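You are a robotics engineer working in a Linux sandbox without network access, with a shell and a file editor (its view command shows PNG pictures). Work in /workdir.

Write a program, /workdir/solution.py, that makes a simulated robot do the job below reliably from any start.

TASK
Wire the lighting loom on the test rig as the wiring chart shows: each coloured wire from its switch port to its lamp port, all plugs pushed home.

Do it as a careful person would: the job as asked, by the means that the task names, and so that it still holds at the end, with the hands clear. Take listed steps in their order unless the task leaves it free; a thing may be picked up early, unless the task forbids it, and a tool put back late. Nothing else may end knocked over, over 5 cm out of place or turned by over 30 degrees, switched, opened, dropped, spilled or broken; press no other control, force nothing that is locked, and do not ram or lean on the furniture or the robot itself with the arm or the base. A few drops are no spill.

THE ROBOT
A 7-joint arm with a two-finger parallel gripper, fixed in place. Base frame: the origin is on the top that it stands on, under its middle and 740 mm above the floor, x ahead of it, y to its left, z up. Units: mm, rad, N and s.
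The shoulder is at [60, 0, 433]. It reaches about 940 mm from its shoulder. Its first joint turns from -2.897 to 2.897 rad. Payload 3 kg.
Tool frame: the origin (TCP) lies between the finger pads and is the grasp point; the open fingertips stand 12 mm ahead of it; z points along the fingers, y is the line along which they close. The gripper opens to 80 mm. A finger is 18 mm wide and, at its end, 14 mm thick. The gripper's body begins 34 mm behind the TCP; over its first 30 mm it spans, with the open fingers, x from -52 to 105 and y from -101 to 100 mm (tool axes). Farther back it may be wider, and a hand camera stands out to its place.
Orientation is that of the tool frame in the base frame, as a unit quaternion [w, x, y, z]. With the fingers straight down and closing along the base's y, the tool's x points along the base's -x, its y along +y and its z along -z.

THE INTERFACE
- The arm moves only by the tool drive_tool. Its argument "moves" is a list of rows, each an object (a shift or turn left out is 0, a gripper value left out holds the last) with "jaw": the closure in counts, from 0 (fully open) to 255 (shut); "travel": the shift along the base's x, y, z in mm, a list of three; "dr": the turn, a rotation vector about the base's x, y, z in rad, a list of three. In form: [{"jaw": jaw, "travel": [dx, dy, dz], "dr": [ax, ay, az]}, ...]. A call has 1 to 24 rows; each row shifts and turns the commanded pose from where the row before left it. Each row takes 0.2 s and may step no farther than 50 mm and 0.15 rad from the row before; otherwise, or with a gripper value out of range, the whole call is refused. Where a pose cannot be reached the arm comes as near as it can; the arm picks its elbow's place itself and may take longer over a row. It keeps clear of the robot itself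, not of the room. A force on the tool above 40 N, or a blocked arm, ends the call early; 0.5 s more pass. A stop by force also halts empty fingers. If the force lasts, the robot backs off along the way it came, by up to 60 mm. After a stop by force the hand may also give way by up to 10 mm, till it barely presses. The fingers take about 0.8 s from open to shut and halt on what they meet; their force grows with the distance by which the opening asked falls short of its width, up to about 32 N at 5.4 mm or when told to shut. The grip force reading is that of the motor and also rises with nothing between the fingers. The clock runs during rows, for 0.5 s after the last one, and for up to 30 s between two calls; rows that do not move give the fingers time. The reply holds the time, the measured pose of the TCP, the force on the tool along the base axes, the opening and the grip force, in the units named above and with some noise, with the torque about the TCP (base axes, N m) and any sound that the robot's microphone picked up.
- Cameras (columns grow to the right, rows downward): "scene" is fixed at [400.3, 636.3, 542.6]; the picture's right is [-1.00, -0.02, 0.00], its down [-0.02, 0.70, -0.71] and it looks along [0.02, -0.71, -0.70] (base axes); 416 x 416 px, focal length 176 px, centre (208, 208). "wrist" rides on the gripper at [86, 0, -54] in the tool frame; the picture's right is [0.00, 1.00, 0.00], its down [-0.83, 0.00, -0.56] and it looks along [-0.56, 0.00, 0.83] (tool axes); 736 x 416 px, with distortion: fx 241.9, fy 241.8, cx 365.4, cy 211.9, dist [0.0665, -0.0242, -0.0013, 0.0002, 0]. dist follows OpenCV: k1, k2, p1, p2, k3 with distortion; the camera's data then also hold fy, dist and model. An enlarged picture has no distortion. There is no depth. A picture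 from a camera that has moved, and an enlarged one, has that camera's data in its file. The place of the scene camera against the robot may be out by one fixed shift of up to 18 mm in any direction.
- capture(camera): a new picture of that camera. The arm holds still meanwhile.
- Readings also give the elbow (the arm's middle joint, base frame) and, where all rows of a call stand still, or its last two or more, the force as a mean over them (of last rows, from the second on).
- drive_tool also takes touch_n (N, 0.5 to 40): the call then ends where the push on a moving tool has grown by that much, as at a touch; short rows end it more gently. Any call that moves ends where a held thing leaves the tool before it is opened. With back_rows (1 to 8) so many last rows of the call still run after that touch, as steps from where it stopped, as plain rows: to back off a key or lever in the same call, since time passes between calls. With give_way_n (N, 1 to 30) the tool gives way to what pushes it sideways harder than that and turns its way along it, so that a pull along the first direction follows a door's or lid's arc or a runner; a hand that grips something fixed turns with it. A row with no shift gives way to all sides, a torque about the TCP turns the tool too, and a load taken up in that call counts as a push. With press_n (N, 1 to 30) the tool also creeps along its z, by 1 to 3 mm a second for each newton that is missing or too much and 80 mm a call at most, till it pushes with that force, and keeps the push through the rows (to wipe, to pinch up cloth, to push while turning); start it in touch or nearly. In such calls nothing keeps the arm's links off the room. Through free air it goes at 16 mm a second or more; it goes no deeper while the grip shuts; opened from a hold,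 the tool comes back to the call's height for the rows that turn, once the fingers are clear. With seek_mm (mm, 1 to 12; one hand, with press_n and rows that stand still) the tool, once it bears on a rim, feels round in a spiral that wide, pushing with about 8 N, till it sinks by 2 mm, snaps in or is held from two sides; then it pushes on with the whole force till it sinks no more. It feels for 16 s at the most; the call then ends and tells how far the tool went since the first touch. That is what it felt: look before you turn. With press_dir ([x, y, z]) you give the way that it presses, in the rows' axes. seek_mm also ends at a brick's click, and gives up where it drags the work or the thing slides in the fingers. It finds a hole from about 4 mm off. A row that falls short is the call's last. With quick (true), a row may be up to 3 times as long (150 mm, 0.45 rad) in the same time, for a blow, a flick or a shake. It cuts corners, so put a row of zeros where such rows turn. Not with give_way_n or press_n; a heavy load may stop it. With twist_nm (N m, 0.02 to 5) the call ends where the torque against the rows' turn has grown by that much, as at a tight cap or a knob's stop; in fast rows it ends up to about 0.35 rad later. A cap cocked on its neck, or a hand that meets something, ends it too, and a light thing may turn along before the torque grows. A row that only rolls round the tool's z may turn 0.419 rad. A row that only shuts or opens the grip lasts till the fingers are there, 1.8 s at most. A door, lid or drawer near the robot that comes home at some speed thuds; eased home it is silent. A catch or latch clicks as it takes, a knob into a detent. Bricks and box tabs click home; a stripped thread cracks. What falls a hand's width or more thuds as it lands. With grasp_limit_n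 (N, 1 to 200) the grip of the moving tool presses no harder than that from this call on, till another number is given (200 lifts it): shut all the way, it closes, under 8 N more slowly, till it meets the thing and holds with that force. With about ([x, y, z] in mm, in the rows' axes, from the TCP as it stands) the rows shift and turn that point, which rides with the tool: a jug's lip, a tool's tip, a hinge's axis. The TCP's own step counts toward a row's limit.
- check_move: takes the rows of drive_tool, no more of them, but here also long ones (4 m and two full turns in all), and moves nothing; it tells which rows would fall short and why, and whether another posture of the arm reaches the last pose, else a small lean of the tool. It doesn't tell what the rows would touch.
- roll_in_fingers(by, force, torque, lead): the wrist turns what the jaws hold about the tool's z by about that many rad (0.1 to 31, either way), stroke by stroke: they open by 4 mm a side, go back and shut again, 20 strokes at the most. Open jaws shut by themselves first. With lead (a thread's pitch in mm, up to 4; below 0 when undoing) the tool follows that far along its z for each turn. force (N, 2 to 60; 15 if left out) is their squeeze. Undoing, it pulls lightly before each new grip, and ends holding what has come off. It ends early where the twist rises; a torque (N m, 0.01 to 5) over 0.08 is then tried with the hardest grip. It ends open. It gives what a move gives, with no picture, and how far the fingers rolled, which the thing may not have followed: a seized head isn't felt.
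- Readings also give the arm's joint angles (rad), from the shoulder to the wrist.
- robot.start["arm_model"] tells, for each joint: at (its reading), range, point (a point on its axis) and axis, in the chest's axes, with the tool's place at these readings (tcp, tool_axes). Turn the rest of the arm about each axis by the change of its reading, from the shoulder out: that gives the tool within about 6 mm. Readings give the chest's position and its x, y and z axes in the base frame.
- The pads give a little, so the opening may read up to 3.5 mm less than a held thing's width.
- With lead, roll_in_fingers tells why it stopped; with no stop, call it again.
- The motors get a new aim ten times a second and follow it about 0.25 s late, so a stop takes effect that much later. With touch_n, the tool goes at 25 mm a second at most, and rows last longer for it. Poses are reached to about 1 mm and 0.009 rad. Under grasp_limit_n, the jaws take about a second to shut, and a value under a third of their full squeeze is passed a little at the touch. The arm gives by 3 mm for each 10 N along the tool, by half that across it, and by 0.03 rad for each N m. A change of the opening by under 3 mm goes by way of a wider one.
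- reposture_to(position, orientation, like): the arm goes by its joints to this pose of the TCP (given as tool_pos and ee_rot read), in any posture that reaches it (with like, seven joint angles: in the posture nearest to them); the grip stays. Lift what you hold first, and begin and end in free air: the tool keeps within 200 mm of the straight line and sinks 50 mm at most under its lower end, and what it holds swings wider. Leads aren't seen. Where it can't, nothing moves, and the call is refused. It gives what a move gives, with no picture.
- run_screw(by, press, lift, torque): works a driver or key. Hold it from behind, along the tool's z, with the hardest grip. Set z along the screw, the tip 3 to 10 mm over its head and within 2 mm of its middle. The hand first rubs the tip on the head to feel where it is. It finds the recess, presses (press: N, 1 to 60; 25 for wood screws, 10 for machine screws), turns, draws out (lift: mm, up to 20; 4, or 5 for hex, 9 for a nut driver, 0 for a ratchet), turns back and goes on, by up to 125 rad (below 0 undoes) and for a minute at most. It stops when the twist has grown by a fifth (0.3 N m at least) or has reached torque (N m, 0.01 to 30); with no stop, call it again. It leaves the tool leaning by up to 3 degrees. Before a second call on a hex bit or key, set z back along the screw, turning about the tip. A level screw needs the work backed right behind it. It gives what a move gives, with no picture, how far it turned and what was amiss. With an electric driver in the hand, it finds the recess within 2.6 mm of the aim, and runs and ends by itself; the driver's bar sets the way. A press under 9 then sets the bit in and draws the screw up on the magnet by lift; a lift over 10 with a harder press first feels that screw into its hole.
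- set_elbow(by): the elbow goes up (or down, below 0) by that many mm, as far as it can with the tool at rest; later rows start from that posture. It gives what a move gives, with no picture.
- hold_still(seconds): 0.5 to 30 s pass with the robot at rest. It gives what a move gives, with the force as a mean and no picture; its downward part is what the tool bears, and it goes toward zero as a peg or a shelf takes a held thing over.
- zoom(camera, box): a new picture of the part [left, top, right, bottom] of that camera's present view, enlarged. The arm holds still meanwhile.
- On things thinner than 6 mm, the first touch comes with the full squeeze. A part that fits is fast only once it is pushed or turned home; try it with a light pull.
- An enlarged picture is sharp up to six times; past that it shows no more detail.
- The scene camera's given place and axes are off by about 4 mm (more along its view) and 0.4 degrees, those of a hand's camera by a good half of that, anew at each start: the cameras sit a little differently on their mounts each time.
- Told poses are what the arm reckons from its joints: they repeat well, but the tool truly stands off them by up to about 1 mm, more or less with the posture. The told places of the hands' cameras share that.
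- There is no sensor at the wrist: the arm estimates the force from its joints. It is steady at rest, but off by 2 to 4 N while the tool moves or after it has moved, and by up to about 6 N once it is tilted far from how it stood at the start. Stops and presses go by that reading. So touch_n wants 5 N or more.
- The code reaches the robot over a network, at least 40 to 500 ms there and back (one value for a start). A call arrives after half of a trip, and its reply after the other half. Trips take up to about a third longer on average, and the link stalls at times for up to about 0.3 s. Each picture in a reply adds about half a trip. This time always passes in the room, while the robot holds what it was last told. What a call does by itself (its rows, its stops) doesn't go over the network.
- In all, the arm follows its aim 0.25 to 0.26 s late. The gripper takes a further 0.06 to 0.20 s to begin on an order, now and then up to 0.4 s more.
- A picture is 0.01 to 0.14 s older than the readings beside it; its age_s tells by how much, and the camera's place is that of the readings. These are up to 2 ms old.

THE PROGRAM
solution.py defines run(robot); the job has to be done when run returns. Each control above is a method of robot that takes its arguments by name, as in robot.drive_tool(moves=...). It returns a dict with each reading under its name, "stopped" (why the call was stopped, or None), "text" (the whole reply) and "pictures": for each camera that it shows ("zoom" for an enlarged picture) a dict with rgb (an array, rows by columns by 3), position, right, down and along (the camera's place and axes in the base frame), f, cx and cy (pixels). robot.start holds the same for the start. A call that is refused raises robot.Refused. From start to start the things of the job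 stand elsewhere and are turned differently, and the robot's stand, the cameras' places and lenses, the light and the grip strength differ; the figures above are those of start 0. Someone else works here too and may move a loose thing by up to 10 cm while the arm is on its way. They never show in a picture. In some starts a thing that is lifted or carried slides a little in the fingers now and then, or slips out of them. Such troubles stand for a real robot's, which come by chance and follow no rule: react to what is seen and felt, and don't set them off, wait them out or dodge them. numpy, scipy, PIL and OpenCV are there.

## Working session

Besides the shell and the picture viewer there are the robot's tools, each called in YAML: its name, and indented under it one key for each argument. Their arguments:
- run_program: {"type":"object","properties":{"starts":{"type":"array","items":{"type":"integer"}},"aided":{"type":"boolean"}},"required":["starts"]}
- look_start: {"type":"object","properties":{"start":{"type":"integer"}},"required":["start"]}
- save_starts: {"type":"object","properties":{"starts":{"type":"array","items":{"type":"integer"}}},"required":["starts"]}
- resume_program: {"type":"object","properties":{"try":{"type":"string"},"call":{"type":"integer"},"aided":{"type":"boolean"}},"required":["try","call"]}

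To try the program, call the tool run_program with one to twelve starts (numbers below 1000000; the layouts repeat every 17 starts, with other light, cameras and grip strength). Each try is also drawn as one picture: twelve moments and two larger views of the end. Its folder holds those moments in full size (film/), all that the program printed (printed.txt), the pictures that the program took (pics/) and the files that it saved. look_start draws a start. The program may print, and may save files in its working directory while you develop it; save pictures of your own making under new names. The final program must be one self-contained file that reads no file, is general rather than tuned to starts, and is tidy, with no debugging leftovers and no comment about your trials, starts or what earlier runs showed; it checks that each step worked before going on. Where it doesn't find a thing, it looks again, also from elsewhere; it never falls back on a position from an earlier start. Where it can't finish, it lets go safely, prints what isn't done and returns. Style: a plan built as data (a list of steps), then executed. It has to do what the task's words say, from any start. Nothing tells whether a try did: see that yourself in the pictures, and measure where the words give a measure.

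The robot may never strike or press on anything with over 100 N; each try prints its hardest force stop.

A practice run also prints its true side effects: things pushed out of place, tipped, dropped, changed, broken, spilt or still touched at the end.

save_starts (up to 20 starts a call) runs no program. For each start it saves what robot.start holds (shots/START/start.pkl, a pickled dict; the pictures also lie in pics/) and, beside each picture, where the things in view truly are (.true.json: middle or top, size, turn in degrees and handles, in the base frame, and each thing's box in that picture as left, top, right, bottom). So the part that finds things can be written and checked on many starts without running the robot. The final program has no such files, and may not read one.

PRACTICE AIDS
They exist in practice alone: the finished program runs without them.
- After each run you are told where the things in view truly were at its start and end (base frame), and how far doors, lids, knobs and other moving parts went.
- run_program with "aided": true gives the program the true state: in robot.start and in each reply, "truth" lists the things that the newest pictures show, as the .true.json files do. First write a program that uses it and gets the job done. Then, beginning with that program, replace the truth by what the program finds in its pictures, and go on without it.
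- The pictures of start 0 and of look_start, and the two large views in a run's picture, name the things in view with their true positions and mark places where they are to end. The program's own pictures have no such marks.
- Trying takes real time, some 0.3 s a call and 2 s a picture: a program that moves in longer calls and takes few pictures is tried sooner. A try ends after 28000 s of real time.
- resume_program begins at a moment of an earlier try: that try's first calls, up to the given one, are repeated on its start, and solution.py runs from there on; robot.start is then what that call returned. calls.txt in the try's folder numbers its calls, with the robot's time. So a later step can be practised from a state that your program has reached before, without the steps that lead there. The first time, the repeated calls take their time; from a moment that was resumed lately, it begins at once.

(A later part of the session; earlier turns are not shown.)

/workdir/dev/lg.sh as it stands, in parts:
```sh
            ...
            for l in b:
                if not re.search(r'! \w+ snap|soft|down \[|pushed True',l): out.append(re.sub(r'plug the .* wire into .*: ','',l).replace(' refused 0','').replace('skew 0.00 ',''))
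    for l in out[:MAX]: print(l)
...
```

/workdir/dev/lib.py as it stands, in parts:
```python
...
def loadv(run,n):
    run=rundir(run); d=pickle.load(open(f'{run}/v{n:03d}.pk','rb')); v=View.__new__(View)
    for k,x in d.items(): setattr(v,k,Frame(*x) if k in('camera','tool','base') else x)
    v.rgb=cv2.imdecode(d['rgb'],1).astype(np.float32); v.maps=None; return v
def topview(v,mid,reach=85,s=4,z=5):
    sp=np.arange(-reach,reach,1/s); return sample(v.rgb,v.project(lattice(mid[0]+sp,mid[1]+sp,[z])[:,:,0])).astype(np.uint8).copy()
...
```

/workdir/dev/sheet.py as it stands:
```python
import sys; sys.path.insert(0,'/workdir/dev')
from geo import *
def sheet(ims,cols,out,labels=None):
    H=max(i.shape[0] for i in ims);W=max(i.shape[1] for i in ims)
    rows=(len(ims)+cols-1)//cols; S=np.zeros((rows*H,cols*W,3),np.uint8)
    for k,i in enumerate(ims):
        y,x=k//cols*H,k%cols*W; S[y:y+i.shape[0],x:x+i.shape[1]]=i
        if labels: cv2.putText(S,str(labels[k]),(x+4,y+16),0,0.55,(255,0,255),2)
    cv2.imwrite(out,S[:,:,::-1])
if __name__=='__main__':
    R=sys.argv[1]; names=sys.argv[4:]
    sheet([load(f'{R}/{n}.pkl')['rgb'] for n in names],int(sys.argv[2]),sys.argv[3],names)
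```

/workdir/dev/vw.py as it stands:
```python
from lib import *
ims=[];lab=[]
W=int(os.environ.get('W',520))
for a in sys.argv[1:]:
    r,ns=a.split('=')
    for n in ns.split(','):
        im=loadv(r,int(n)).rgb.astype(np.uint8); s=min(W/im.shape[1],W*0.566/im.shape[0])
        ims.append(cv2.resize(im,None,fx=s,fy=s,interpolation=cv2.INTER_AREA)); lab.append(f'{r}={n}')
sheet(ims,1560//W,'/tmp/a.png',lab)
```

```bash
cd /workdir; N=100 dev/lg.sh 18 18
```

```text
##### 018_start18 red red ora ora yel yel whi whi bla bla blu blu blu gre gre gre gre gre gre gre gre gre gre gre gre gre gre gre gre | TROUBLE:15 LAID:8 STRAI:1 SHORT:1  pop:1
[77] ===== blue SWITCH 2 540.1 [0.9 1.3 -0.5 1.1 0.3 0.4 1.5]
[80] inspect blu(-83,223,5.7 h16 p-0.02)
[80] grip leaning cost 1.8 [-21. 0. 9.8] lean 0.30 20.0 [-8. 24. 0.]
[81] recheck 0.9 -5.36 0.12
[81] TROUBLE plug the blue wire into SWITCH 2 the blue plug has moved
[90] ===== green SWITCH 5 634.1 [1. 0.9 -0.4 1.9 0.1 0.4 1.4]
[93] inspect gre(-75,-90,8.4 h44 p-0.19) gre(-59,-116,6.4 h14 p-0.01)
[93] grip leaning cost 17.5 [-17. 0. 9.8] skew 0.70 lean 0.30 36.8 [16. -32. 0.]
[94] recheck -1.0 2.62 0.66
[94] shut 0.0 [0.2 0.2 -0.3] [-0.6 -1.3 0.1]
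[94] TROUBLE plug the green wire into SWITCH 5 the fingers missed the green plug
[94] ===== green SWITCH 5 666.9 [1.3 0.7 -0.6 2.5 0.4 0.2 1.7]
[97] inspect gre(-77,-49,7.7 h54 p-0.18) gre(-63,-65,5.8 h24 p-0.01)
[97] grip wire cost 21.8 [-117.4 -35.6 9.2] skew 0.79 lean 0.35 12 [-16. 4. 0.]
[97] SHORT [-171.4 -141.6 22.9] [-171.8 -141.5 67.6] [1.1 0.7 -0.3 2.7 0. -0.6 0.5]
[97] TROUBLE plug the green wire into SWITCH 5 the hand did not get where it was sent
[97] ===== green SWITCH 5 686.8 [1.1 0.6 -0.3 2.8 0. -0.5 0.5]
[100] inspect gre(-62,-65,5.9 h23 p-0.06) gre(-77,-49,7.5 h54 p-0.15)
[100] grip leaning cost 26.7 [-22.1 -0. 7.4] skew 0.15 lean 0.15 23.6 [-8. 4. 0.]
[101] recheck 0.72 -4.14 0.2
[101] ! TOUCH11 None [-86. -68.9 19.2] [-0.3 -0.4 -0.5]
[101] TROUBLE plug the green wire into SWITCH 5 a finger came down on something
[101] ===== green SWITCH 5 717.7 [0.7 0.6 -0.2 2.5 -0.2 -0. 0.8]
[104] inspect gre(-67,-59,8.4 h31 p-0.11)
[104] grip shallow cost 9.9 [-19.1 0. 10.4] lean 0.00 20.0 [0. 0. 0.]
[105] ! TOUCH7 None [-82.8 -68.4 23.7] [0.3 1.1 1.7]
[105] TROUBLE plug the green wire into SWITCH 5 a finger came down on something
[105] ===== green SWITCH 5 743.3 [0.5 0.6 0. 2.4 -0.1 0.2 0.9]
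[108] inspect gre(-67,-60,5.3 h52 p-0.03) gre(-81,-55,7.3 h53 p-0.05)
[108] grip wire cost 21.7 [-63.5 -0.3 6.8] skew 0.02 lean 0.00 12 None
[109] ! TOUCH11 None [-119.3 -104.7 17.3] [0.4 -0.4 2.6]
[109] TROUBLE plug the green wire into SWITCH 5 a finger came down on something
[109] ===== green INDICATOR: LEFT 764.2 [0.5 0.5 0. 2.5 -0.3 0.1 0.7]
[112] inspect gre(-68,-59,5.7 h53 p-0.01) gre(-81,-55,7.2 h52 p-0.06)
[112] grip wire cost 20.8 [-64.3 -0.7 6.8] skew 0.04 lean 0.00 12 None
[113] ! TOUCH10 None [-119. -105.4 16.8] [-1.1 0.1 2.3]
[113] TROUBLE LEFT a finger came down on something
[113] ===== green INDICATOR: LEFT 785.7 [0.6 0.5 0. 2.5 -0.3 0.1 0.7]
[116] inspect gre(-69,-59,6.5 h53 p-0.00) gre(-81,-55,6.7 h53 p-0.13)
[116] grip wire cost 22.8 [-84.5 -0.3 -3.4] skew 0.03 lean 0.00 12 [0. 8. 0.]
[117] ! TOUCH11 None [-131.5 -122.4 18.2] [0.9 -0.9 1.5]
[117] TROUBLE LEFT a finger came down on something
[117] ===== green INDICATOR: LEFT 811.6 [0.6 0.5 0. 2.6 -0.2 0. 0.7]
[120] inspect gre(-69,-59,6.4 h53 p-0.01) gre(-81,-55,6.3 h52 p-0.11)
[120] grip leaning cost 26.1 [-21.8 -0. 7.7] lean 0.19 20.0 [-8. 8. 0.]
[121] recheck 0.64 -1.99 0.09
[121] ! TOUCH7 None [-92.9 -72.1 23.6] [-1. -0.4 1.5]
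[121] TROUBLE LEFT a finger came down on something
[121] ===== green INDICATOR: LEFT 838.8 [0.8 0.6 -0.2 2.5 -0.3 -0.1 0.8]
[124] inspect gre(-70,-59,5.9 h54 p0.00) gre(-82,-55,6.9 h53 p-0.08)
[124] grip wire cost 20.8 [-64.5 -0.1 6.8] lean 0.00 12 None
[125] ! TOUCH11 None [-120.5 -105.5 16.7] [0.6 -0.6 3. ]
[125] TROUBLE LEFT a finger came down on something
[125] ===== green INDICATOR: LEFT 861.5 [0.5 0.5 0. 2.5 -0.3 0.1 0.8]
[128] inspect gre(-83,-54,6.3 h53 p-0.08) gre(-71,-58,5.5 h57 p-0.02)
[128] grip wire cost 24.1 [-73.8 0.3 6.8] skew 0.07 lean 0.00 12 [-36. 16. 0.]
[129] ! TOUCH7 None [-111.3 -119.5 15.8] [-0.1 0.4 2. ]
[129] TROUBLE LEFT a finger came down on something
[148] ===== green INDICATOR: LEFT 1017.7 [1. 0.7 -0.4 2.3 -0.2 0.2 1.6]
[151] inspect gre(-39,-39,6.1 h34 p0.02)
[151] grip leaning cost 6.0 [-21. -0. 9.8] skew 0.70 lean 0.30 36.8 [-24. 32. 0.]
[152] recheck 0.9 4.29 0.07
[152] ! TOUCH10 None [-55.4 -48.2 17.3] [-1.1 0.5 2.3]
[152] TROUBLE LEFT a finger came down on something
[152] ===== green INDICATOR: LEFT 1041.8 [1.1 0.7 -0.5 2.3 -0.1 0.2 1.7]
[155] inspect gre(-20,-24,7.0 h68 p-0.08)
[155] TROUBLE LEFT the plug is out of reach
[155] ===== green INDICATOR: LEFT 1048.4 [0.3 0.7 0.1 2.1 0.1 0.5 1.1]
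[158] inspect gre(-19,-24,5.7 h69 p-0.05)
[158] grip wire cost 27.9 [-114.3 11. 9.2] skew 0.89 lean 0.35 19.2 [4. -4. 0.]
[159] shut 1.6 [0.1 -0.8 0.3] [-0.6 -1.1 -0.1]
[159] ! None pop [-175.1 -62.8 32. ] [1.5 -2.3 0.6]
[159] LAID gre(-60,-62,8.7 h0 p0.00)
[162] inspect gre(-52,-77,6.6 h15 p0.00)
[162] grip leaning cost 10.0 [-16.7 -2. 9.8] skew 0.15 lean 0.30 23.6 [-16. 36. 0.]
[163] recheck -1.0 -0.18 0.16
[163] ! TOUCH6 None [-67.7 -83. 23.8] [-1.7 -0.4 1.1]
[163] TROUBLE LEFT a finger came down on something
[163] ===== green INDICATOR: LEFT 1110.0 [1.1 0.7 -0.5 2.5 -0.1 -0.1 1.2]
[166] inspect gre(-14,-113,6.5 h6 p0.01)
[169] inspect gre(-14,-113,5.9 h7 p-0.02)
[169] grip wire cost 14.1 [-52.7 -0.4 9.2] skew 0.01 lean 0.35 12 [-28. 48. 0.]
[170] ! TOUCH5 None [-66. -119.8 18. ] [-1. -1.3 1.2]
[170] TROUBLE LEFT a finger came down on something
checks 12 overlap min 0.82 dx -1.2 2.6
```

```bash
cd /workdir; grep -n survey runs/018_start18/log.txt | cut -c1-120; cd dev; python3 vw.py 18:18=12,14,92,94,96,107,109,150,168
```

```text
5:[14] survey red(-50,-216,5.3 h17 p0.02) red(-63,-175,5.4 h17 p0.02)
6:[14] survey ora(-184,-253,5.6 h8 p0.01) ora(-179,-204,5.5 h2 p0.01)
7:[14] survey yel(-94,-35,5.6 h10 p0.03) yel(-105,6,5.6 h16 p0.03)
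8:[14] survey gre(-87,-133,5.5 h-4 p0.02) gre(-90,-95,5.5 h4 p0.02)
9:[14] survey blu(-121,231,5.5 h24 p0.01) blu(-137,268,5.5 h27 p0.00)
10:[14] survey bla(-118,121,4.4 h1 p-0.04) bla(-123,161,5.2 h5 p-0.01)
11:[14] survey whi(-53,168,7.1 h-1 p0.03) whi(-54,126,7.0 h-2 p0.04)
```

View /tmp/a.png

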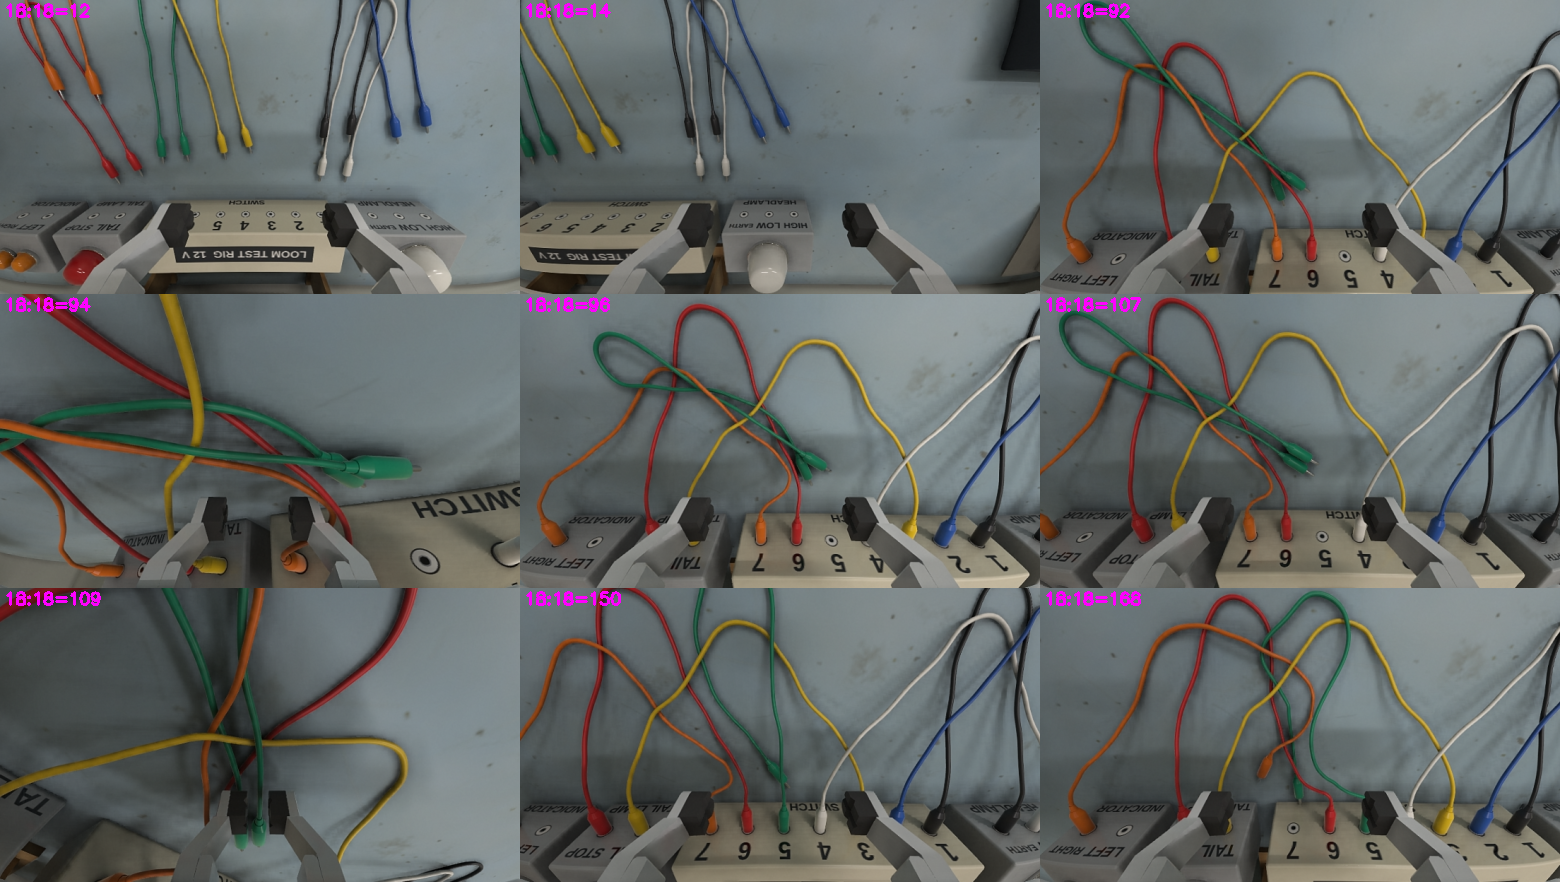

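```bash
cd /workdir; grep survey runs/018_start19/log.txt | head -7 | cut -c1-120; N=75 dev/lg.sh 18 19 | sed 's/plug the .* wire into//' | cut -c1-110
```

```text
[14] survey red(-87,-229,5.0 h-15 p0.02) red(-75,-189,5.1 h-15 p0.02)
[14] survey ora(-76,-320,5.0 h-16 p-0.00) ora(-65,-279,4.8 h-16 p0.01)
[14] survey yel(-85,13,5.9 h-5 p-0.03) yel(-109,-28,5.8 h-6 p-0.01)
[14] survey gre(-60,-85,5.1 h-28 p0.03) gre(-67,-126,5.0 h-25 p0.02)
[14] survey blu(-64,265,5.2 h19 p-0.01) blu(-77,305,5.3 h19 p-0.01)
[14] survey bla(-63,190,4.3 h25 p-0.01) bla(-48,151,4.1 h25 p-0.00)
[14] survey whi(-54,100,6.5 h22 p0.03) whi(-39,60,6.6 h23 p0.03)
##### 018_start19 ora ora whi whi bla bla blu blu gre gre red red yel yel yel yel yel yel yel yel yel gre gre 
[78] ===== yellow SWITCH 3 537.6 [1.2 0.7 -0.5 2.4 0.3 0.1 1.2]
[81] inspect yel(-81,-36,9.1 h-5 p-0.02) yel(-68,-26,8.0 h-1 p-0.06)
[84] inspect yel(-81,-36,8.1 h-6 p-0.03) yel(-68,-26,7.6 h-1 p-0.08)
[84] grip wire cost 21.5 [-83.3 14. 6.8] skew 0.20 lean 0.00 12 [-4. 0. 0.]
[85] ! TOUCH8 None [-162.4 -14. 15.8] [0.8 1.2 3.4]
[85] TROUBLE  SWITCH 3 a finger came down on something
[85] ===== yellow SWITCH 3 569.3 [1. 0.7 -0.2 2.2 0.4 0.3 1.5]
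[88] inspect yel(-68,-25,8.1 h-3 p-0.13) yel(-81,-34,8.3 h-4 p-0.03)
[88] grip wire cost 8.6 [-105.2 11.6 -7.2] skew 0.32 lean 0.00 12 None
[89] ! TOUCH6 None [-171.9 -7.5 12.9] [1.2 1.1 3.3]
[89] shut 1.7 [0.2 0.9 0.5] [0.8 1.1 1.2]
[89] LAID yel(-91,20,10.7 h0 p0.00)
[92] inspect yel(-82,-22,6.1 h6 p-0.19) yel(-124,-3,13.2 h146 p-0.13)
[92] grip upright cost 10.6 [-11. 0. 7.4] skew 0.15 lean 0.00 23.6 [0. -12. 0.]
[93] shut 10.4 [-0.6 -0.1 0.3] [0.4 1.5 0.8]
[93] ! TOUCH6 None [-106. -62.6 22. ] [2.5 0.6 2.3]
[93] LAID yel(-97,-63,12.9 h0 p0.00)
[96] inspect yel(-77,-30,5.9 h4 p-0.10)
[96] grip shallow cost 12.8 [-19. -0. 10.5] lean 0.00 16.0 [-8. -36. 0.]
[97] recheck 0.88 -9.29 0.21
[97] TROUBLE  SWITCH 3 the yellow plug has moved
[97] ===== yellow SWITCH 3 667.5 [0.8 0.6 -0.2 2.3 0.4 0.3 1.1]
[100] inspect yel(-74,-46,7.2 h-12 p-0.13) yel(-160,-73,8.4 h-135 p-0.13)
[100] grip shallow cost 9.4 [-11.3 -0. 10.4] lean 0.00 16.0 [0. 16. 0.]
[101] recheck 0.93 3.4 0.11
[101] ! TOUCH5 None [-82.4 -40.2 23.4] [1.8 0.9 1.6]
[101] TROUBLE  SWITCH 3 a finger came down on something
[101] ===== yellow SWITCH 3 689.9 [0.8 0.6 -0.2 2.3 0.4 0.2 1.3]
[104] inspect yel(-74,-36,8.2 h-5 p-0.09) yel(-151,-61,8.2 h-127 p-0.11)
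[104] grip upright cost 12.7 [-10. 2. 7.7] lean 0.00 20.0 [-20. 12. 0.]
[105] recheck 0.9 -5.09 0.1
[105] TROUBLE  SWITCH 3 the yellow plug has moved
[105] ===== yellow SWITCH 3 709.5 [0.8 0.6 -0.1 2.3 0.3 0.3 1.2]
[108] inspect yel(-68,-45,7.6 h-11 p-0.06) yel(-143,-65,7.3 h-118 p-0.06)
[108] grip leaning cost 8.5 [-17. -0. 9.8] lean 0.30 20.0 [-8. 16. 0.]
[109] recheck 0.91 -2.09 0.01
[109] shut 11.2 [0.5 -0.7 0.1] [2.5 1.5 -0.7]
[109] ! TOUCH6 None [-91. -76.3 30.5] [13.1 8.7 3.5]
[109] LAID yel(-71,-73,23.0 h0 p0.00)
[112] inspect yel(-67,-45,8.6 h11 p-0.21) yel(-150,-91,8.7 h-124 p-0.12)
[115] inspect yel(-67,-45,8.8 h11 p-0.18) yel(-150,-91,8.0 h-124 p-0.15)
[115] grip leaning cost 4.4 [-22.3 0. 7.4] lean 0.12 20.0 [-8. 8. 0.]
[116] recheck 0.9 -7.99 0.0
[116] TROUBLE  SWITCH 3 the yellow plug has moved
[131] ===== yellow SWITCH 3 867.5 [0.7 1.3 -0.2 0.8 0.4 1.1 1.2]
[134] inspect yel(-76,-9,9.2 h48 p-0.25)
[134] grip leaning cost 7.7 [-18.8 -0. 7.3] skew 0.15 lean 0.05 19.6 [0. 40. 0.]
[135] recheck 0.8 -9.98 0.08
[135] TROUBLE  SWITCH 3 the yellow plug has moved
[135] ===== yellow SWITCH 3 890.7 [0.8 0.6 -0.1 2.3 0.3 0.2 0.5]
[138] inspect yel(-69,-20,8.3 h42 p-0.14)
[138] grip wire cost 8.5 [-75.2 47.7 -4.5] skew 1.13 lean 0.00 12 None
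[139] shut 1.7 [-0.2 -0.2 0.5] [1.3 2.8 1.8]
[139] LAID yel(-98,-98,11.3 h0 p0.00)
[142] inspect yel(-147,-20,11.1 h91 p-0.27)
[145] inspect yel(-147,-20,10.6 h91 p-0.28)
[145] grip leaning cost 6.2 [-19.1 0. 7.2] lean 0.02 20.0 [-4. 32. 0.]
[146] shut 10.1 [-0. 0.3 3.1] [1.7 0. 7.8]
[147] no snap [1.3 -0.4 1.2] [-8.9 -3.6 6.5]
[147] pushed False [3.1 -0.2 2.1] [-15. -6.4 6.3] 9.8
[147] SHAKE
[147] ! None pop [-199.2 39.5 75.3] [-0. 0.6 2. ]
[148] no snap [1.2 -0.2 1.2] [-10.2 -0.4 3.3]
[148] pushed False [2.6 -0. 1.6] [-16.7 -6.4 3.8] 9.8
[148] TROUBLE  SWITCH 3 the plug did not snap home
[148] ! TOUCH7 None [-99.6 40.3 20.9] [1.7 1.6 1.7]
[148] LAID yel(-81,40,9.6 h0 p0.00)
[148] ===== yellow SWITCH 3 1008.8 [1.2 0.8 -0.5 2. 0.3 0.4 1.4]
[151] inspect yel(-88,45,5.9 h11 p0.02)
[151] grip leaning cost 0.7 [-21. 0. 9.8] lean 0.30 20.0 [4. 0. 0.]
[152] shut 10.4 [0.6 -0.2 0.2] [2.3 0.4 0. ]
[159] RESEAT SWITCH 5 2.55
[159] no snap [-0.4 0.2 0.3] [-11.3 -2.4 0.5]
[159] ! TOUCH6 None [-22.5 -39.7 48.3] [0.8 1.7 1. ]
[159] pushed False [-0.5 0.3 0.3] [0.8 1.7 1. ] 10.4
checks 27 overlap min -1.0 dx -2.6 8.5
[159] check SWITCH 4 -1.0 [8.5 -0. 6.9] [0.84, 0.85]
[159] check SWITCH 5 0.9 [-2.6 0.4 0.4] [0.25, 0.3]
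```

```bash
cd /workdir; grep -A30 RESEAT runs/018_start19/log.txt | cut -c1-130; cd dev; python3 vw.py 18:19=12,57,80,91,103,114,133,147,155
```

```text
[159]   RESEAT SWITCH 5 2.55
[159]   soft 10.6 [3.3 0.9 1.5]
[159]   no snap [-0.4  0.2  0.3] [-11.3  -2.4   0.5]
[159]    ! TOUCH6 None [-22.5 -39.7  48.3] [0.8 1.7 1. ]
[159]   pushed False [-0.5  0.3  0.3] [0.8 1.7 1. ] 10.4
[159] TROUBLE reseat the green plug in SWITCH 5 the plug did not snap home
[159]    ! None pop [-75.5 -39.4  49.3] [ 3.   3.2 -0.2]
[159]   LAID gre(-79,-39,8.7 h0 p0.00)
[159] ===== green SWITCH 5 1090.1 [ 1.1  0.7 -0.4  2.3 -0.1  0.2  1.7]
[162] inspect gre(-71,-28,10.3 h39 p-0.36)
[162] grip leaning cost 6.9 [-23.6  -0.    7. ] skew 0.30 lean 0.00 27.2 [16. 12.  0.] refused 0
[163]   recheck 0.69 2.97 0.14
[163]    ! TOUCH9 None [-87.5 -36.6  24.7] [1.1 1.5 0.9]
[163]   down [0.3 1.2 4.8] [1.1 1.5 0.9]
[163] TROUBLE plug the green wire into SWITCH 5 a finger came down on something
[163] ===== green SWITCH 5 1113.1 [ 0.5  0.6  0.1  2.3 -0.1  0.2  1.1]
[166] inspect gre(-71,-25,10.8 h41 p-0.33)
[166] grip wire cost 8.8 [-105.1  -24.   -28.6] skew 1.10 lean 0.00 12 None refused 0
[167]   down [0.1 0.3 0.6] [ 0.8 -0.2  1. ]
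[167]   soft 2.8 [0.7 0.4 1.5]
[167]   shut 2.8 [0.2 0.3 0.6] [1.2 0.5 1.4]
[167]    ! None pop [-228.8 -131.7   30. ] [-0.1  1.7  1.6]
[167]   LAID gre(-170,-39,8.2 h0 p0.00)
[170] inspect
[175] survey
[181] survey
[181] TROUBLE plug the green wire into SWITCH 5 no loose green plug was found
[181] ===== green SWITCH 5 1187.6 [-0.1 -0.1  0.4  3.   0.7  0.5  0.5]
[186] survey
[192] survey
[192] TROUBLE plug the green wire into SWITCH 5 no loose green plug was found
```

View /tmp/a.png

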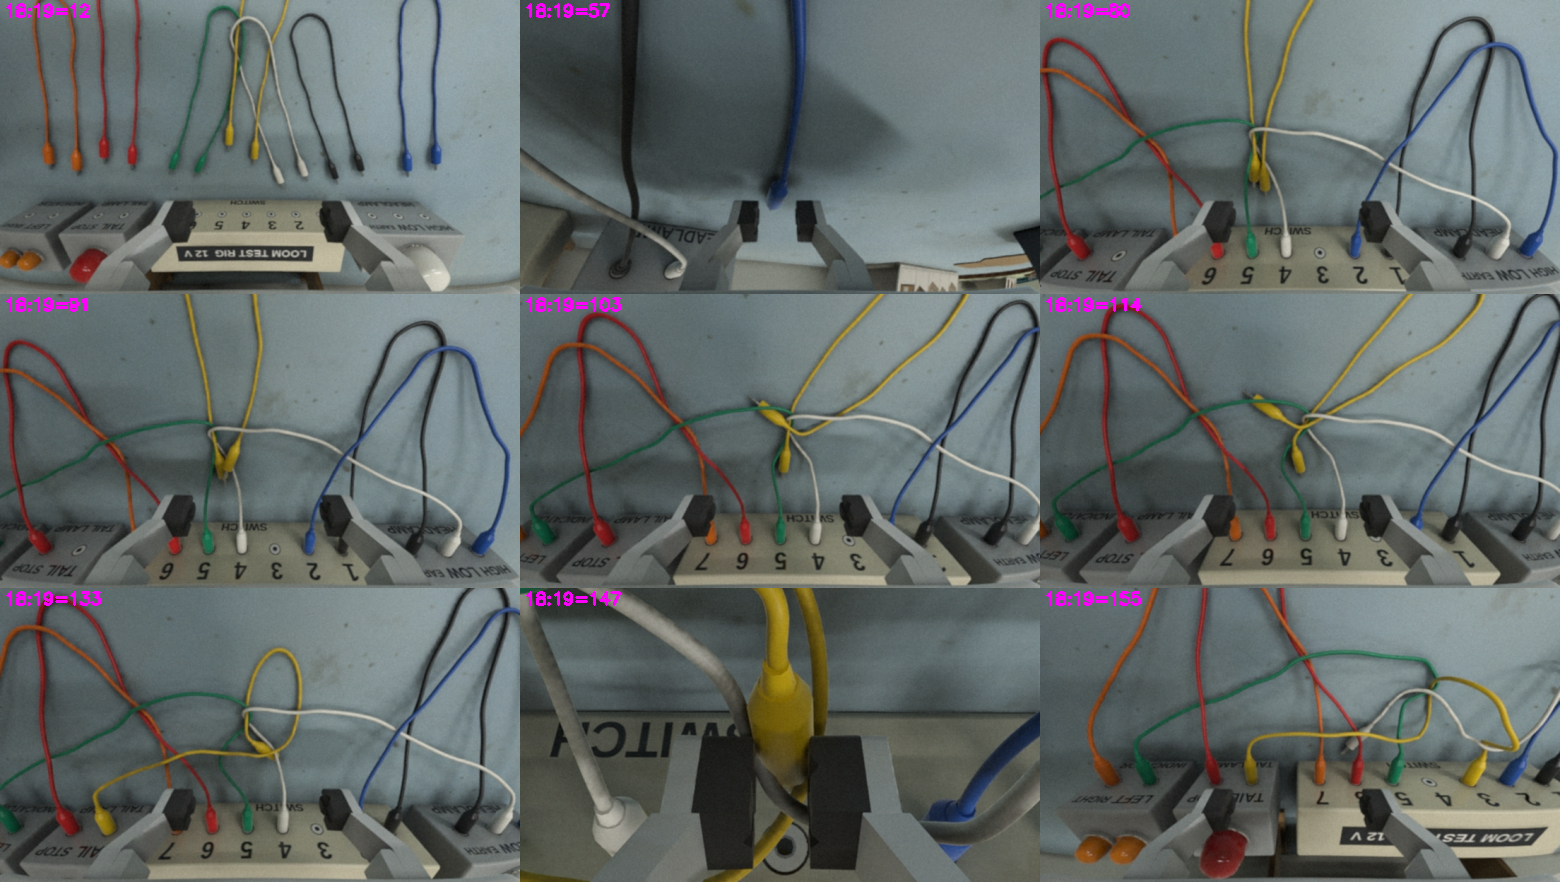

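```bash
cd /workdir; grep ===== runs/018_start19/log.txt | head -13 | cut -c1-42 | tr '\n' ';'; cd dev; cat > tv.py <<'E'
from lib import *
# python3 tv.py x,y,reach run=views ...
x,y,reach=map(float,sys.argv[1].split(','))
W=int(os.environ.get('W',390))
ims=[];lab=[]
for a in sys.argv[2:]:
    r,ns=a.split('=')
    for n in ns.split(','):
        ims.append(topview(loadv(r,int(n)),[x,y],reach,W/2/reach,3)[:W,:W]); lab.append(f'{r}={n}')
sheet(ims,1560//W,'/tmp/a.png',lab)
E
python3 tv.py -170,0,170 18:19=12,29,34,38,43,61,66,71
```

```text
[14] ===== orange INDICATOR: RIGHT 47.5 [ ;[19] ===== orange SWITCH 7 91.0 [ 1.   0.6;[24] ===== white SWITCH 4 125.7 [ 1.2  0.7;[29] ===== white HEADLAMP: LOW 160.2 [ 1.2;[34] ===== black SWITCH 1 195.1 [ 0.9  1.3;[39] ===== black HEADLAMP: EARTH 230.9 [ 1;[44] ===== blue SWITCH 2 269.6 [ 1.   1.2 ;[49] ===== blue HEADLAMP: HIGH 310.8 [ 1.1;[58] ===== green SWITCH 5 374.8 [ 0.9  1.3;[63] ===== green INDICATOR: LEFT 411.4 [ 1;[68] ===== red TAIL LAMP: STOP 455.2 [ 0.9;[73] ===== red SWITCH 6 496.0 [ 1.1  0.6 -;[78] ===== yellow SWITCH 3 537.6 [ 1.2  0.;
```

View /tmp/a.png

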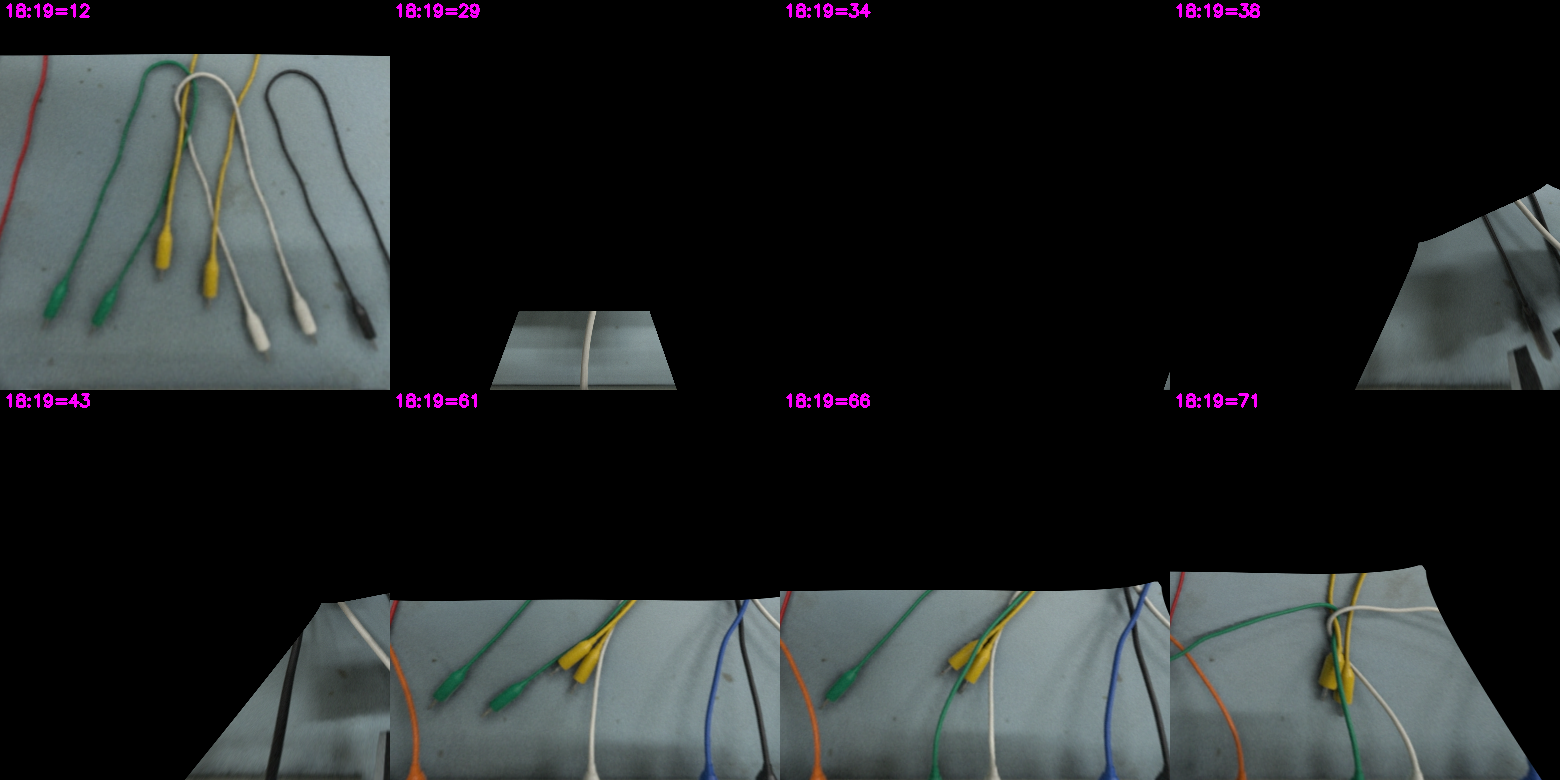

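```bash
cd /workdir/dev; W=520 python3 tv.py -235,5,65 18:19=12,11,13; cat mos.py; cat kin.py | head -30
```

```text
from sv import *
def mosaic(views,z=2,s=1.6,x0=-340,x1=10,y0=-420,y1=380):
    P=lattice(np.arange(x1,x0,-1/s),np.arange(y1,y0,-1/s),[z])[:,:,0]
    acc=np.zeros(P.shape);best=np.full(P.shape[:2],-1e9)
    for v in views:
        px=v.project(P); sh=v.shows(P)
        w=np.where(sh,-np.linalg.norm(P-v.camera.origin,axis=-1),-1e8)
        m=w>best; acc[m]=sample(v.rgb,px)[m]; best[m]=w[m]
    return acc.astype(np.uint8)
if __name__=='__main__':
    ims=[];L=[int(a) for a in sys.argv[1:]]
    for i in L:
        a=calibrated(i); ims.append(mosaic([get(a,i,n) for n in('t0','t1','t2')],s=float(os.environ.get("S",1.2))))
    sheet(ims,int(os.environ.get("C",2)),'/tmp/a.png',[str(i) for i in L])
from lib import *
d0=pickle.load(open('/workdir/shots/0/start.pkl','rb')); M=d0['arm_model']
AT=np.array(M['at']);RG=np.array(M['range']);PT=np.array(M['point'])+[0,0,433];AX=np.array(M['axis']);TCP=np.array(M['tcp'])+[0,0,433];TA=np.array(M['tool_axes']).T
def rod(a,t):
    K=np.array([[0,-a[2],a[1]],[a[2],0,-a[0]],[-a[1],a[0],0]]);return np.eye(3)+np.sin(t)*K+(1-np.cos(t))*K@K
def fk(q):
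    R=np.eye(3);t=np.zeros(3);P=[];A=[]
    for i in range(7):
        P.append(R@PT[i]+t);A.append(R@AX[i])
        Ri=rod(AX[i]/np.linalg.norm(AX[i]),q[i]-AT[i]); t=t+R@(PT[i]-Ri@PT[i]); R=R@Ri
    return R@TCP+t,R@TA,np.array(P),np.array(A)
def ik(p,R,q0=None):
    az=np.arctan2(p[1],p[0]-60)
    if q0 is None: q0=np.array([az,0.4,0,2.5,0,0.2,np.clip(wrap(az-np.arctan2(-R[1,0],-R[0,0])+.78)-.78,-3.6,2)])
    def f(q):
        x,Q,_,_=fk(q); return np.r_[x-p,200*Rotation.from_matrix(Q@R.T).as_rotvec(),0.3*(q-q0)]
    def J(q):
        x,Q,P,A=fk(q); return np.vstack([np.cross(A,x-P).T,200*A.T,0.3*np.eye(7)])
    r=least_squares(f,np.clip(q0,RG[:,0]+.01,RG[:,1]-.01),J,bounds=(RG[:,0],RG[:,1]),max_nfev=150)
    return r.x,np.linalg.norm(r.fun[:6])
RIGS={0:(602,71,-45),1:(567,247,-44.5),2:(564,242,-44.5),3:(512,-315,-90),4:(569,172,-44.5),5:(560,-160,-90),6:(605,140,-45),7:(598,64,-45),8:(647,111,-45),9:(602,143,-45),10:(598,67,-45),11:(218,-523,-135),12:(574,-225,-90),13:(604,79,-45),14:(606,142,-45),15:(604,73,-45),16:(572,179,-45)}
RIGS={k:Frame.level(x,y,np.radians(h)) for k,(x,y,h) in RIGS.items()}
if __name__=='__main__':
    for i in range(17):
        m=pickle.load(open(f'/workdir/shots/{i}/start.pkl','rb')); print(i,m['chest position'],m['arm_model']['point'][0],RIGS[i].to_local([60,0,0]))
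    for i in [0,4,5,3,1]:
        F=RIGS[i]
        for name,p,h,lean,roll in [('over',(-200,-45,330),0,.6,0),('RIGHT',(-20,-345,48),0,0,0),('RIGHT',(-20,-345,48),0,.2,0),('RIGHT',(-50,-345,48),0,.2,0),('RIGHT',(-50,-345,48),0,.2,-.3),('RIGHT',(-50,-345,48),0,.35,-.3),('pick',(-80,-340,14),0,0,0),('pick',(-80,-340,14),0,.2,0),('pick',(-80,-340,64),0,.2,0),('pick',(-80,-340,64),0,0,0),('pick',(-130,-340,14),0,0,0)]:
            q,e=ik(F.to_world(p),F.axes@turn([roll,0,0])@tool_axes(h,lean)); print(i,name,p,lean,roll,q,round(e,1),'elbow',F.to_local(fk(q)[2][3]).round())
```

View /tmp/a.png

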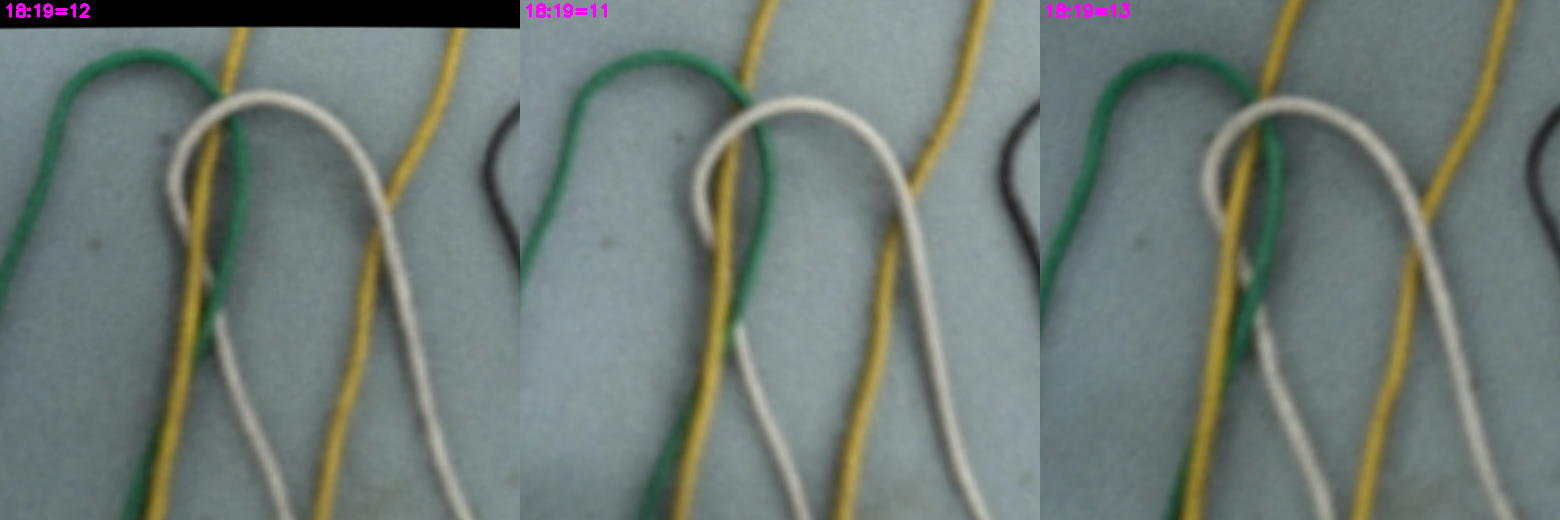

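```bash
cd /workdir; N=62 dev/lg.sh 18 32 | sed 's/plug the .* wire into//' | cut -c1-100;  N=40 dev/lg.sh 18 29 25 | sed 's/plug the .* wire into//' | cut -c1-100
```

```text
##### 018_start32 bla bla red red red yel yel whi whi blu blu ora ora gre gre bla bla bla bla bla bl
[29] ===== red SWITCH 6 160.6 [1. 0.8 -0.7 2.5 2.2 0.3 -1. ]
[29] STRAIGHTEN [1. 0.8 -0.7 2.5 2.2 0.3 -1. ]
[32] inspect red(-40,-185,6.2 h7 p0.01)
[32] grip leaning cost 0.0 [-21. -0. 9.8] lean 0.30 20.0 None
[33] TROUBLE  SWITCH 6 a finger came down on something
[69] ===== blue HEADLAMP: HIGH 417.9 [0.5 1.1 -0.2 1.4 -0.2 0.6 1.4]
[72] inspect blu(-147,248,5.9 h77 p-0.06) blu(-189,255,5.5 h92 p0.04)
[72] grip shallow cost 4.8 [-18. 0. 10.8] lean 0.00 20.0 None
[73] shut 9.9 [-0.4 -0.2 0.3] [-0.8 1.5 2.4]
[73] ! None pop [-244.6 240. 35.1] [-1.3 -1.3 1.4]
[73] LAID blu(-226,240,6.4 h0 p0.00)
[76] inspect blu(-225,262,4.9 h31 p-0.17) blu(-191,291,6.0 h120 p0.02)
[79] inspect blu(-224,261,6.6 h30 p-0.00) blu(-191,291,6.0 h121 p0.04)
[79] grip shallow cost 5.1 [-18. 0. 10.8] lean 0.00 16.0 None
[80] shut 9.9 [-0.2 -0.6 0.3] [1. -0.6 2.4]
[80] LAID blu(-140,300,7.4 h0 p0.00)
[83] inspect blu(-141,309,6.0 h33 p-0.02) blu(-230,277,6.4 h44 p-0.12)
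[83] grip leaning cost 0.0 [-21. -0. 9.8] lean 0.30 20.0 None
[84] shut 10.2 [0.2 -0.4 -0.1] [-1.3 -0.7 4. ]
[124] ===== black SWITCH 1 805.6 [0.4 1. -0. 1.3 0.2 0.9 1.1]
[129] survey bla(-12,132,5.0 h-44 p-0.08)
[132] inspect bla(-12,132,6.0 h-44 p-0.10)
[132] grip wire cost 10.4 [-151.2 1.6 -3.5] skew 0.36 lean 0.00 12 [0. 4. 0.]
[133] shut 2.6 [-0.4 0.9 -0.3] [-2.1 0.3 1.6]
[133] ! None pop [-211.7 214.9 30. ] [0.5 -0.1 2.3]
[133] LAID bla(-60,215,5.7 h0 p0.00)
[136] inspect bla(-60,213,4.7 h-1 p0.02)
[136] grip wire cost 8.0 [-81.3 -2.2 6.8] skew 0.08 lean 0.00 12 None
[137] ! TOUCH11 None [-140.9 213.1 12.6] [-1.2 -0.1 3.4]
[137] shut 2.9 [0.5 0.3 0.4] [-1.2 -0.4 2.7]
[137] LAID bla(-156,213,9.3 h0 p0.00)
[140] inspect bla(-173,221,7.9 h19 p0.14)
[140] grip wire cost 7.3 [-52.3 3.8 9.6] skew 0.33 lean 0.00 12 None
[141] shut 2.9 [-0.1 0.5 0.3] [0.4 0. 2.4]
[141] LAID bla(-204,244,13.7 h0 p0.00)
[144] inspect bla(-356,241,5.6 h-178 p-0.04)
[147] inspect bla(-207,252,5.8 h16 p0.11)
[150] inspect bla(-358,241,7.5 h-178 p-0.04)
[153] inspect bla(-206,253,4.9 h19 p0.08)
[153] TROUBLE  SWITCH 1 the black plug could not be seen from close by
[153] ===== black SWITCH 1 934.1 [0.7 1. 0. 1.3 0.2 0.8 1.4]
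[156] inspect bla(-191,232,5.2 h-18 p-0.02)
[156] grip wire cost 7.7 [-67.5 -12.9 6.8] skew 0.45 lean 0.00 12 None
[157] shut 2.9 [0.2 0.3 0.8] [1.4 -0.3 2.5]
[157] LAID bla(-223,209,9.8 h0 p0.00)
[160] inspect bla(-373,211,10.3 h176 p-0.16)
[163] inspect bla(-222,202,4.1 h-8 p0.02)
[166] inspect bla(-372,210,13.2 h177 p-0.20)
[169] inspect bla(-222,202,4.0 h-8 p0.01)
[169] TROUBLE  SWITCH 1 the black plug could not be seen from close by
[169] ===== black SWITCH 1 987.7 [0.7 0.9 0. 1.5 0.2 0.7 1.4]
[172] inspect bla(-371,210,12.2 h176 p-0.18)
[175] inspect bla(-222,202,3.6 h-8 p0.02)
[178] inspect bla(-372,211,10.3 h176 p-0.19)
[181] inspect bla(-222,202,4.0 h-8 p0.01)
[181] TROUBLE  SWITCH 1 the black plug could not be seen from close by
[181] ===== black SWITCH 1 1016.1 [0.7 0.9 0. 1.5 0.2 0.7 1.4]
[184] inspect bla(-371,210,11.8 h176 p-0.26)
[187] inspect bla(-222,202,4.1 h-8 p0.02)
[190] inspect bla(-371,211,10.1 h176 p-0.24)
[193] inspect bla(-222,202,3.6 h-8 p0.00)
[193] TROUBLE  SWITCH 1 the black plug could not be seen from close by
checks 27 overlap min -1.0 dx -1.2 12.3
[124] check SWITCH 1 0.18 [3.8 0.3 0.9] [0.92, 0.91]
[211] check HEADLAMP: EARTH -1.0 [12.3 -0.2 4.3] [0.86, 0.84]
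##### 018_start25 red red yel yel whi whi bla bla bla blu blu gre gre ora ora ora ora ora whi | TROU
[52] ===== black HEADLAMP: EARTH 297.0 [0.7 0.9 -0.4 1.7 0.1 0.4 1.2]
[55] inspect bla(-85,201,4.9 h27 p-0.03)
[55] grip wire cost 8.4 [-99.1 -2.9 6.8] skew 0.23 lean 0.00 12 None
[56] shut 2.3 [-0.4 -0.1 0.1] [0.8 0.6 2. ]
[56] ! None pop [-226.8 130.2 28.9] [1.3 -0.1 1. ]
[56] LAID bla(-127,131,9.5 h0 p0.00)
[59] inspect bla(-146,166,6.3 h27 p0.01)
[59] grip leaning cost 10.3 [-21. -0. 9.8] skew 0.15 lean 0.30 23.6 [0. 0. 0.]
[60] ! TOUCH10 None [-164.4 156.6 17.4] [-1.3 0.8 2.7]
[60] TROUBLE EARTH a finger came down on something
[97] ===== orange INDICATOR: RIGHT 630.4 [0.5 0.6 -0.5 2.8 -0. -0.4 0.9]
[100] inspect ora(-65,-351,5.6 h-18 p-0.02) ora(-52,-311,5.5 h-18 p-0.00)
[100] grip leaning cost 0.0 [-21. 0. 9.8] lean 0.30 20.0 None
[100] SHORT [-84.5 -344.3 26.6] [-83.5 -344.4 75. ] [0.5 0.7 -0.4 3. 0. -0.6 1.2]
[100] TROUBLE RIGHT the hand did not get where it was sent
[100] ===== orange INDICATOR: RIGHT 642.0 [0.5 0.7 -0.5 3. 0. -0.6 1.2]
[103] inspect ora(-65,-351,5.6 h-18 p-0.01) ora(-52,-311,5.5 h-18 p0.00)
[103] grip upright cost 3.0 [-18. 0. 7.7] lean 0.00 20.0 None
[104] shut 10.3 [-0.2 -0.1 0.2] [0.6 1.1 1.4]
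[104] LAID ora(-104,-274,9.5 h0 p0.00)
[107] inspect ora(-76,-308,6.7 h-18 p0.01) ora(-104,-274,7.4 h12 p-0.02)
[107] grip leaning cost 0.8 [-21. -0. 9.8] lean 0.30 20.0 [-4. -4. 0.]
[107] SHORT [-100. -305.2 26.6] [-99.4 -305.1 32.9] [0.6 0.9 -0.4 2.9 -0. -0.6 1.5]
[107] TROUBLE RIGHT the hand did not get where it was sent
[107] ===== orange INDICATOR: RIGHT 687.0 [0.7 0.7 -0.5 3. -0. -0.5 1.4]
[110] inspect ora(-76,-308,6.1 h-18 p0.00) ora(-104,-274,6.6 h12 p-0.02)
[110] grip shallow cost 4.8 [-18. 0. 10.8] lean 0.00 20.0 [-4. -4. 0.]
[111] shut 10.1 [0. 0.7 -0.6] [0.6 2.6 1. ]
[111] ! TOUCH6 None [-78.2 -279.3 23.4] [0.1 0.1 2. ]
[111] LAID ora(-60,-279,13.8 h0 p0.00)
[114] inspect ora(-87,-271,8.1 h7 p0.19) ora(-67,-284,7.0 h-15 p0.02)
[114] grip shallow cost 9.6 [-16. 0. 10.3] skew 0.15 lean 0.00 23.6 [-4. -4. 0.]
[115] recheck 0.68 -0.32 0.08
[115] shut 10.1 [0.5 0.2 -0. ] [-0.4 0.8 1.8]
[115] ! TOUCH7 None [-131.8 -248.5 17.4] [0.5 0.9 1.5]
[115] LAID ora(-115,-248,10.4 h0 p0.00)
[118] inspect ora(-86,-290,6.1 h-14 p0.02) ora(-107,-249,6.7 h9 p0.03)
[118] grip leaning cost 0.9 [-21. 0. 9.8] lean 0.30 20.0 [-4. -4. 0.]
[118] SHORT [-110.8 -289. 26.6] [-110.5 -289.1 32.8] [0.7 0.9 -0.4 2.9 -0.1 -0.6 1.5]
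[118] TROUBLE RIGHT the hand did not get where it was sent
checks 28 overlap min -1.0 dx -1.5 9.0
[138] check HEADLAMP: LOW -1.0 [9. -0.9 6.1] [0.83, 0.81]
##### 018_start29 blu blu bla bla whi whi red red yel yel yel yel gre gre ora ora blu whi | TROUBLE:
[28] ===== black SWITCH 1 135.5 [0.1 1.3 -0.4 1.1 0.2 0.5 1.4]
[31] inspect bla(-92,119,5.8 h-9 p-0.06)
[31] grip wire cost 11.9 [-85.9 12.7 9.2] skew 0.39 lean 0.35 12 None
[32] shut 2.1 [0.5 -0.1 0. ] [-1.2 -3.7 0.9]
[32] ! None pop [-206.1 177.1 31.1] [-1.3 -1. -0.5]
[32] LAID bla(-119,176,9.1 h0 p0.00)
[35] inspect bla(-130,140,6.8 h-42 p-0.03) bla(-117,103,5.0 h-17 p-0.00)
[38] inspect bla(-117,103,5.4 h-17 p0.02) bla(-130,140,6.1 h-42 p-0.06)
[38] grip leaning cost 0.6 [-17. -0. 9.8] lean 0.30 20.0 None
[39] shut 10.1 [0.4 -0.1 -0.1] [-1.7 -1.7 0.5]
[69] ===== yellow SWITCH 3 389.3 [0.3 0.7 -0.5 2.4 0.5 0.1 1. ]
[72] inspect yel(-85,-60,6.4 h-29 p0.03) yel(-92,-22,6.7 h-51 p0.03)
[72] grip leaning cost 2.3 [-21. -0. 9.8] skew 0.15 lean 0.30 23.6 [-20. 4. 0.]
[73] recheck 0.94 9.0 0.19
[73] TROUBLE  SWITCH 3 the yellow plug has moved
[73] ===== yellow SWITCH 3 406.9 [0.7 1. -0.8 2. 0.8 0.8 2. ]
[76] inspect yel(-85,-60,6.2 h-29 p0.01) yel(-91,-13,6.4 h-61 p0.03)
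[76] grip leaning cost 2.6 [-21.6 1.9 9.8] skew 0.30 lean 0.30 27.2 [-4. 0. 0.]
[77] recheck 0.93 7.7 0.1
[77] TROUBLE  SWITCH 3 the yellow plug has moved
[77] ===== yellow SWITCH 3 425.2 [0.7 1. -0.8 2. 0.8 0.7 1.7]
[80] inspect yel(-82,-8,6.9 h-55 p0.02) yel(-85,-60,6.7 h-31 p0.00)
[80] grip wire cost 8.3 [-94.5 -4.4 6.8] skew 0.19 lean 0.00 12 None
[81] shut 2.3 [0.3 0.1 0. ] [0.1 -1.8 -0.4]
[81] ! None pop [-241.4 57.6 29.8] [2.3 -0.8 1. ]
[81] LAID yel(-149,56,8.6 h0 p0.00)
[84] inspect yel(-129,-30,6.1 h-46 p-0.01) yel(-173,31,8.4 h-17 p-0.02)
[84] grip shallow cost 4.3 [-18. 0. 10.8] lean 0.00 20.0 None
[85] shut 10.4 [-0.1 -0.6 -0.1] [-0.7 -1.8 1.5]
[85] LAID yel(-200,15,7.3 h0 p0.00)
[88] inspect yel(-129,-29,6.1 h-45 p0.02) yel(-199,9,5.2 h-20 p-0.01)
[88] grip leaning cost 1.1 [-21. 0. 9.8] lean 0.30 20.0 [-4. -12. 0.]
[89] shut 9.9 [-0.4 -0.1 0.6] [-2.4 -2.5 0.9]
[121] ===== blue SWITCH 2 706.4 [-0.3 1.2 0. 0.9 0.1 1. 1.3]
[126] survey blu(-27,80,6.5 h-36 p0.03)
[129] inspect blu(-26,80,6.3 h-36 p-0.00)
[129] grip wire cost 8.9 [-119.5 0.9 6.8] skew 0.07 lean 0.00 12 None
[130] shut 1.3 [0.1 0.3 0. ] [-1. -2. -0.6]
[130] LAID blu(-115,149,10.4 h0 p0.00)
[133] inspect blu(-128,122,6.4 h-12 p-0.01)
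checks 28 overlap min -1.0 dx -1.3 12.8
[121] check SWITCH 2 -1.0 [12.8 -0. 2.7] [0.89, 0.88]
[121] check SWITCH 4 -1.0 [8.9 -0.1 7.1] [0.9, 0.91]
```

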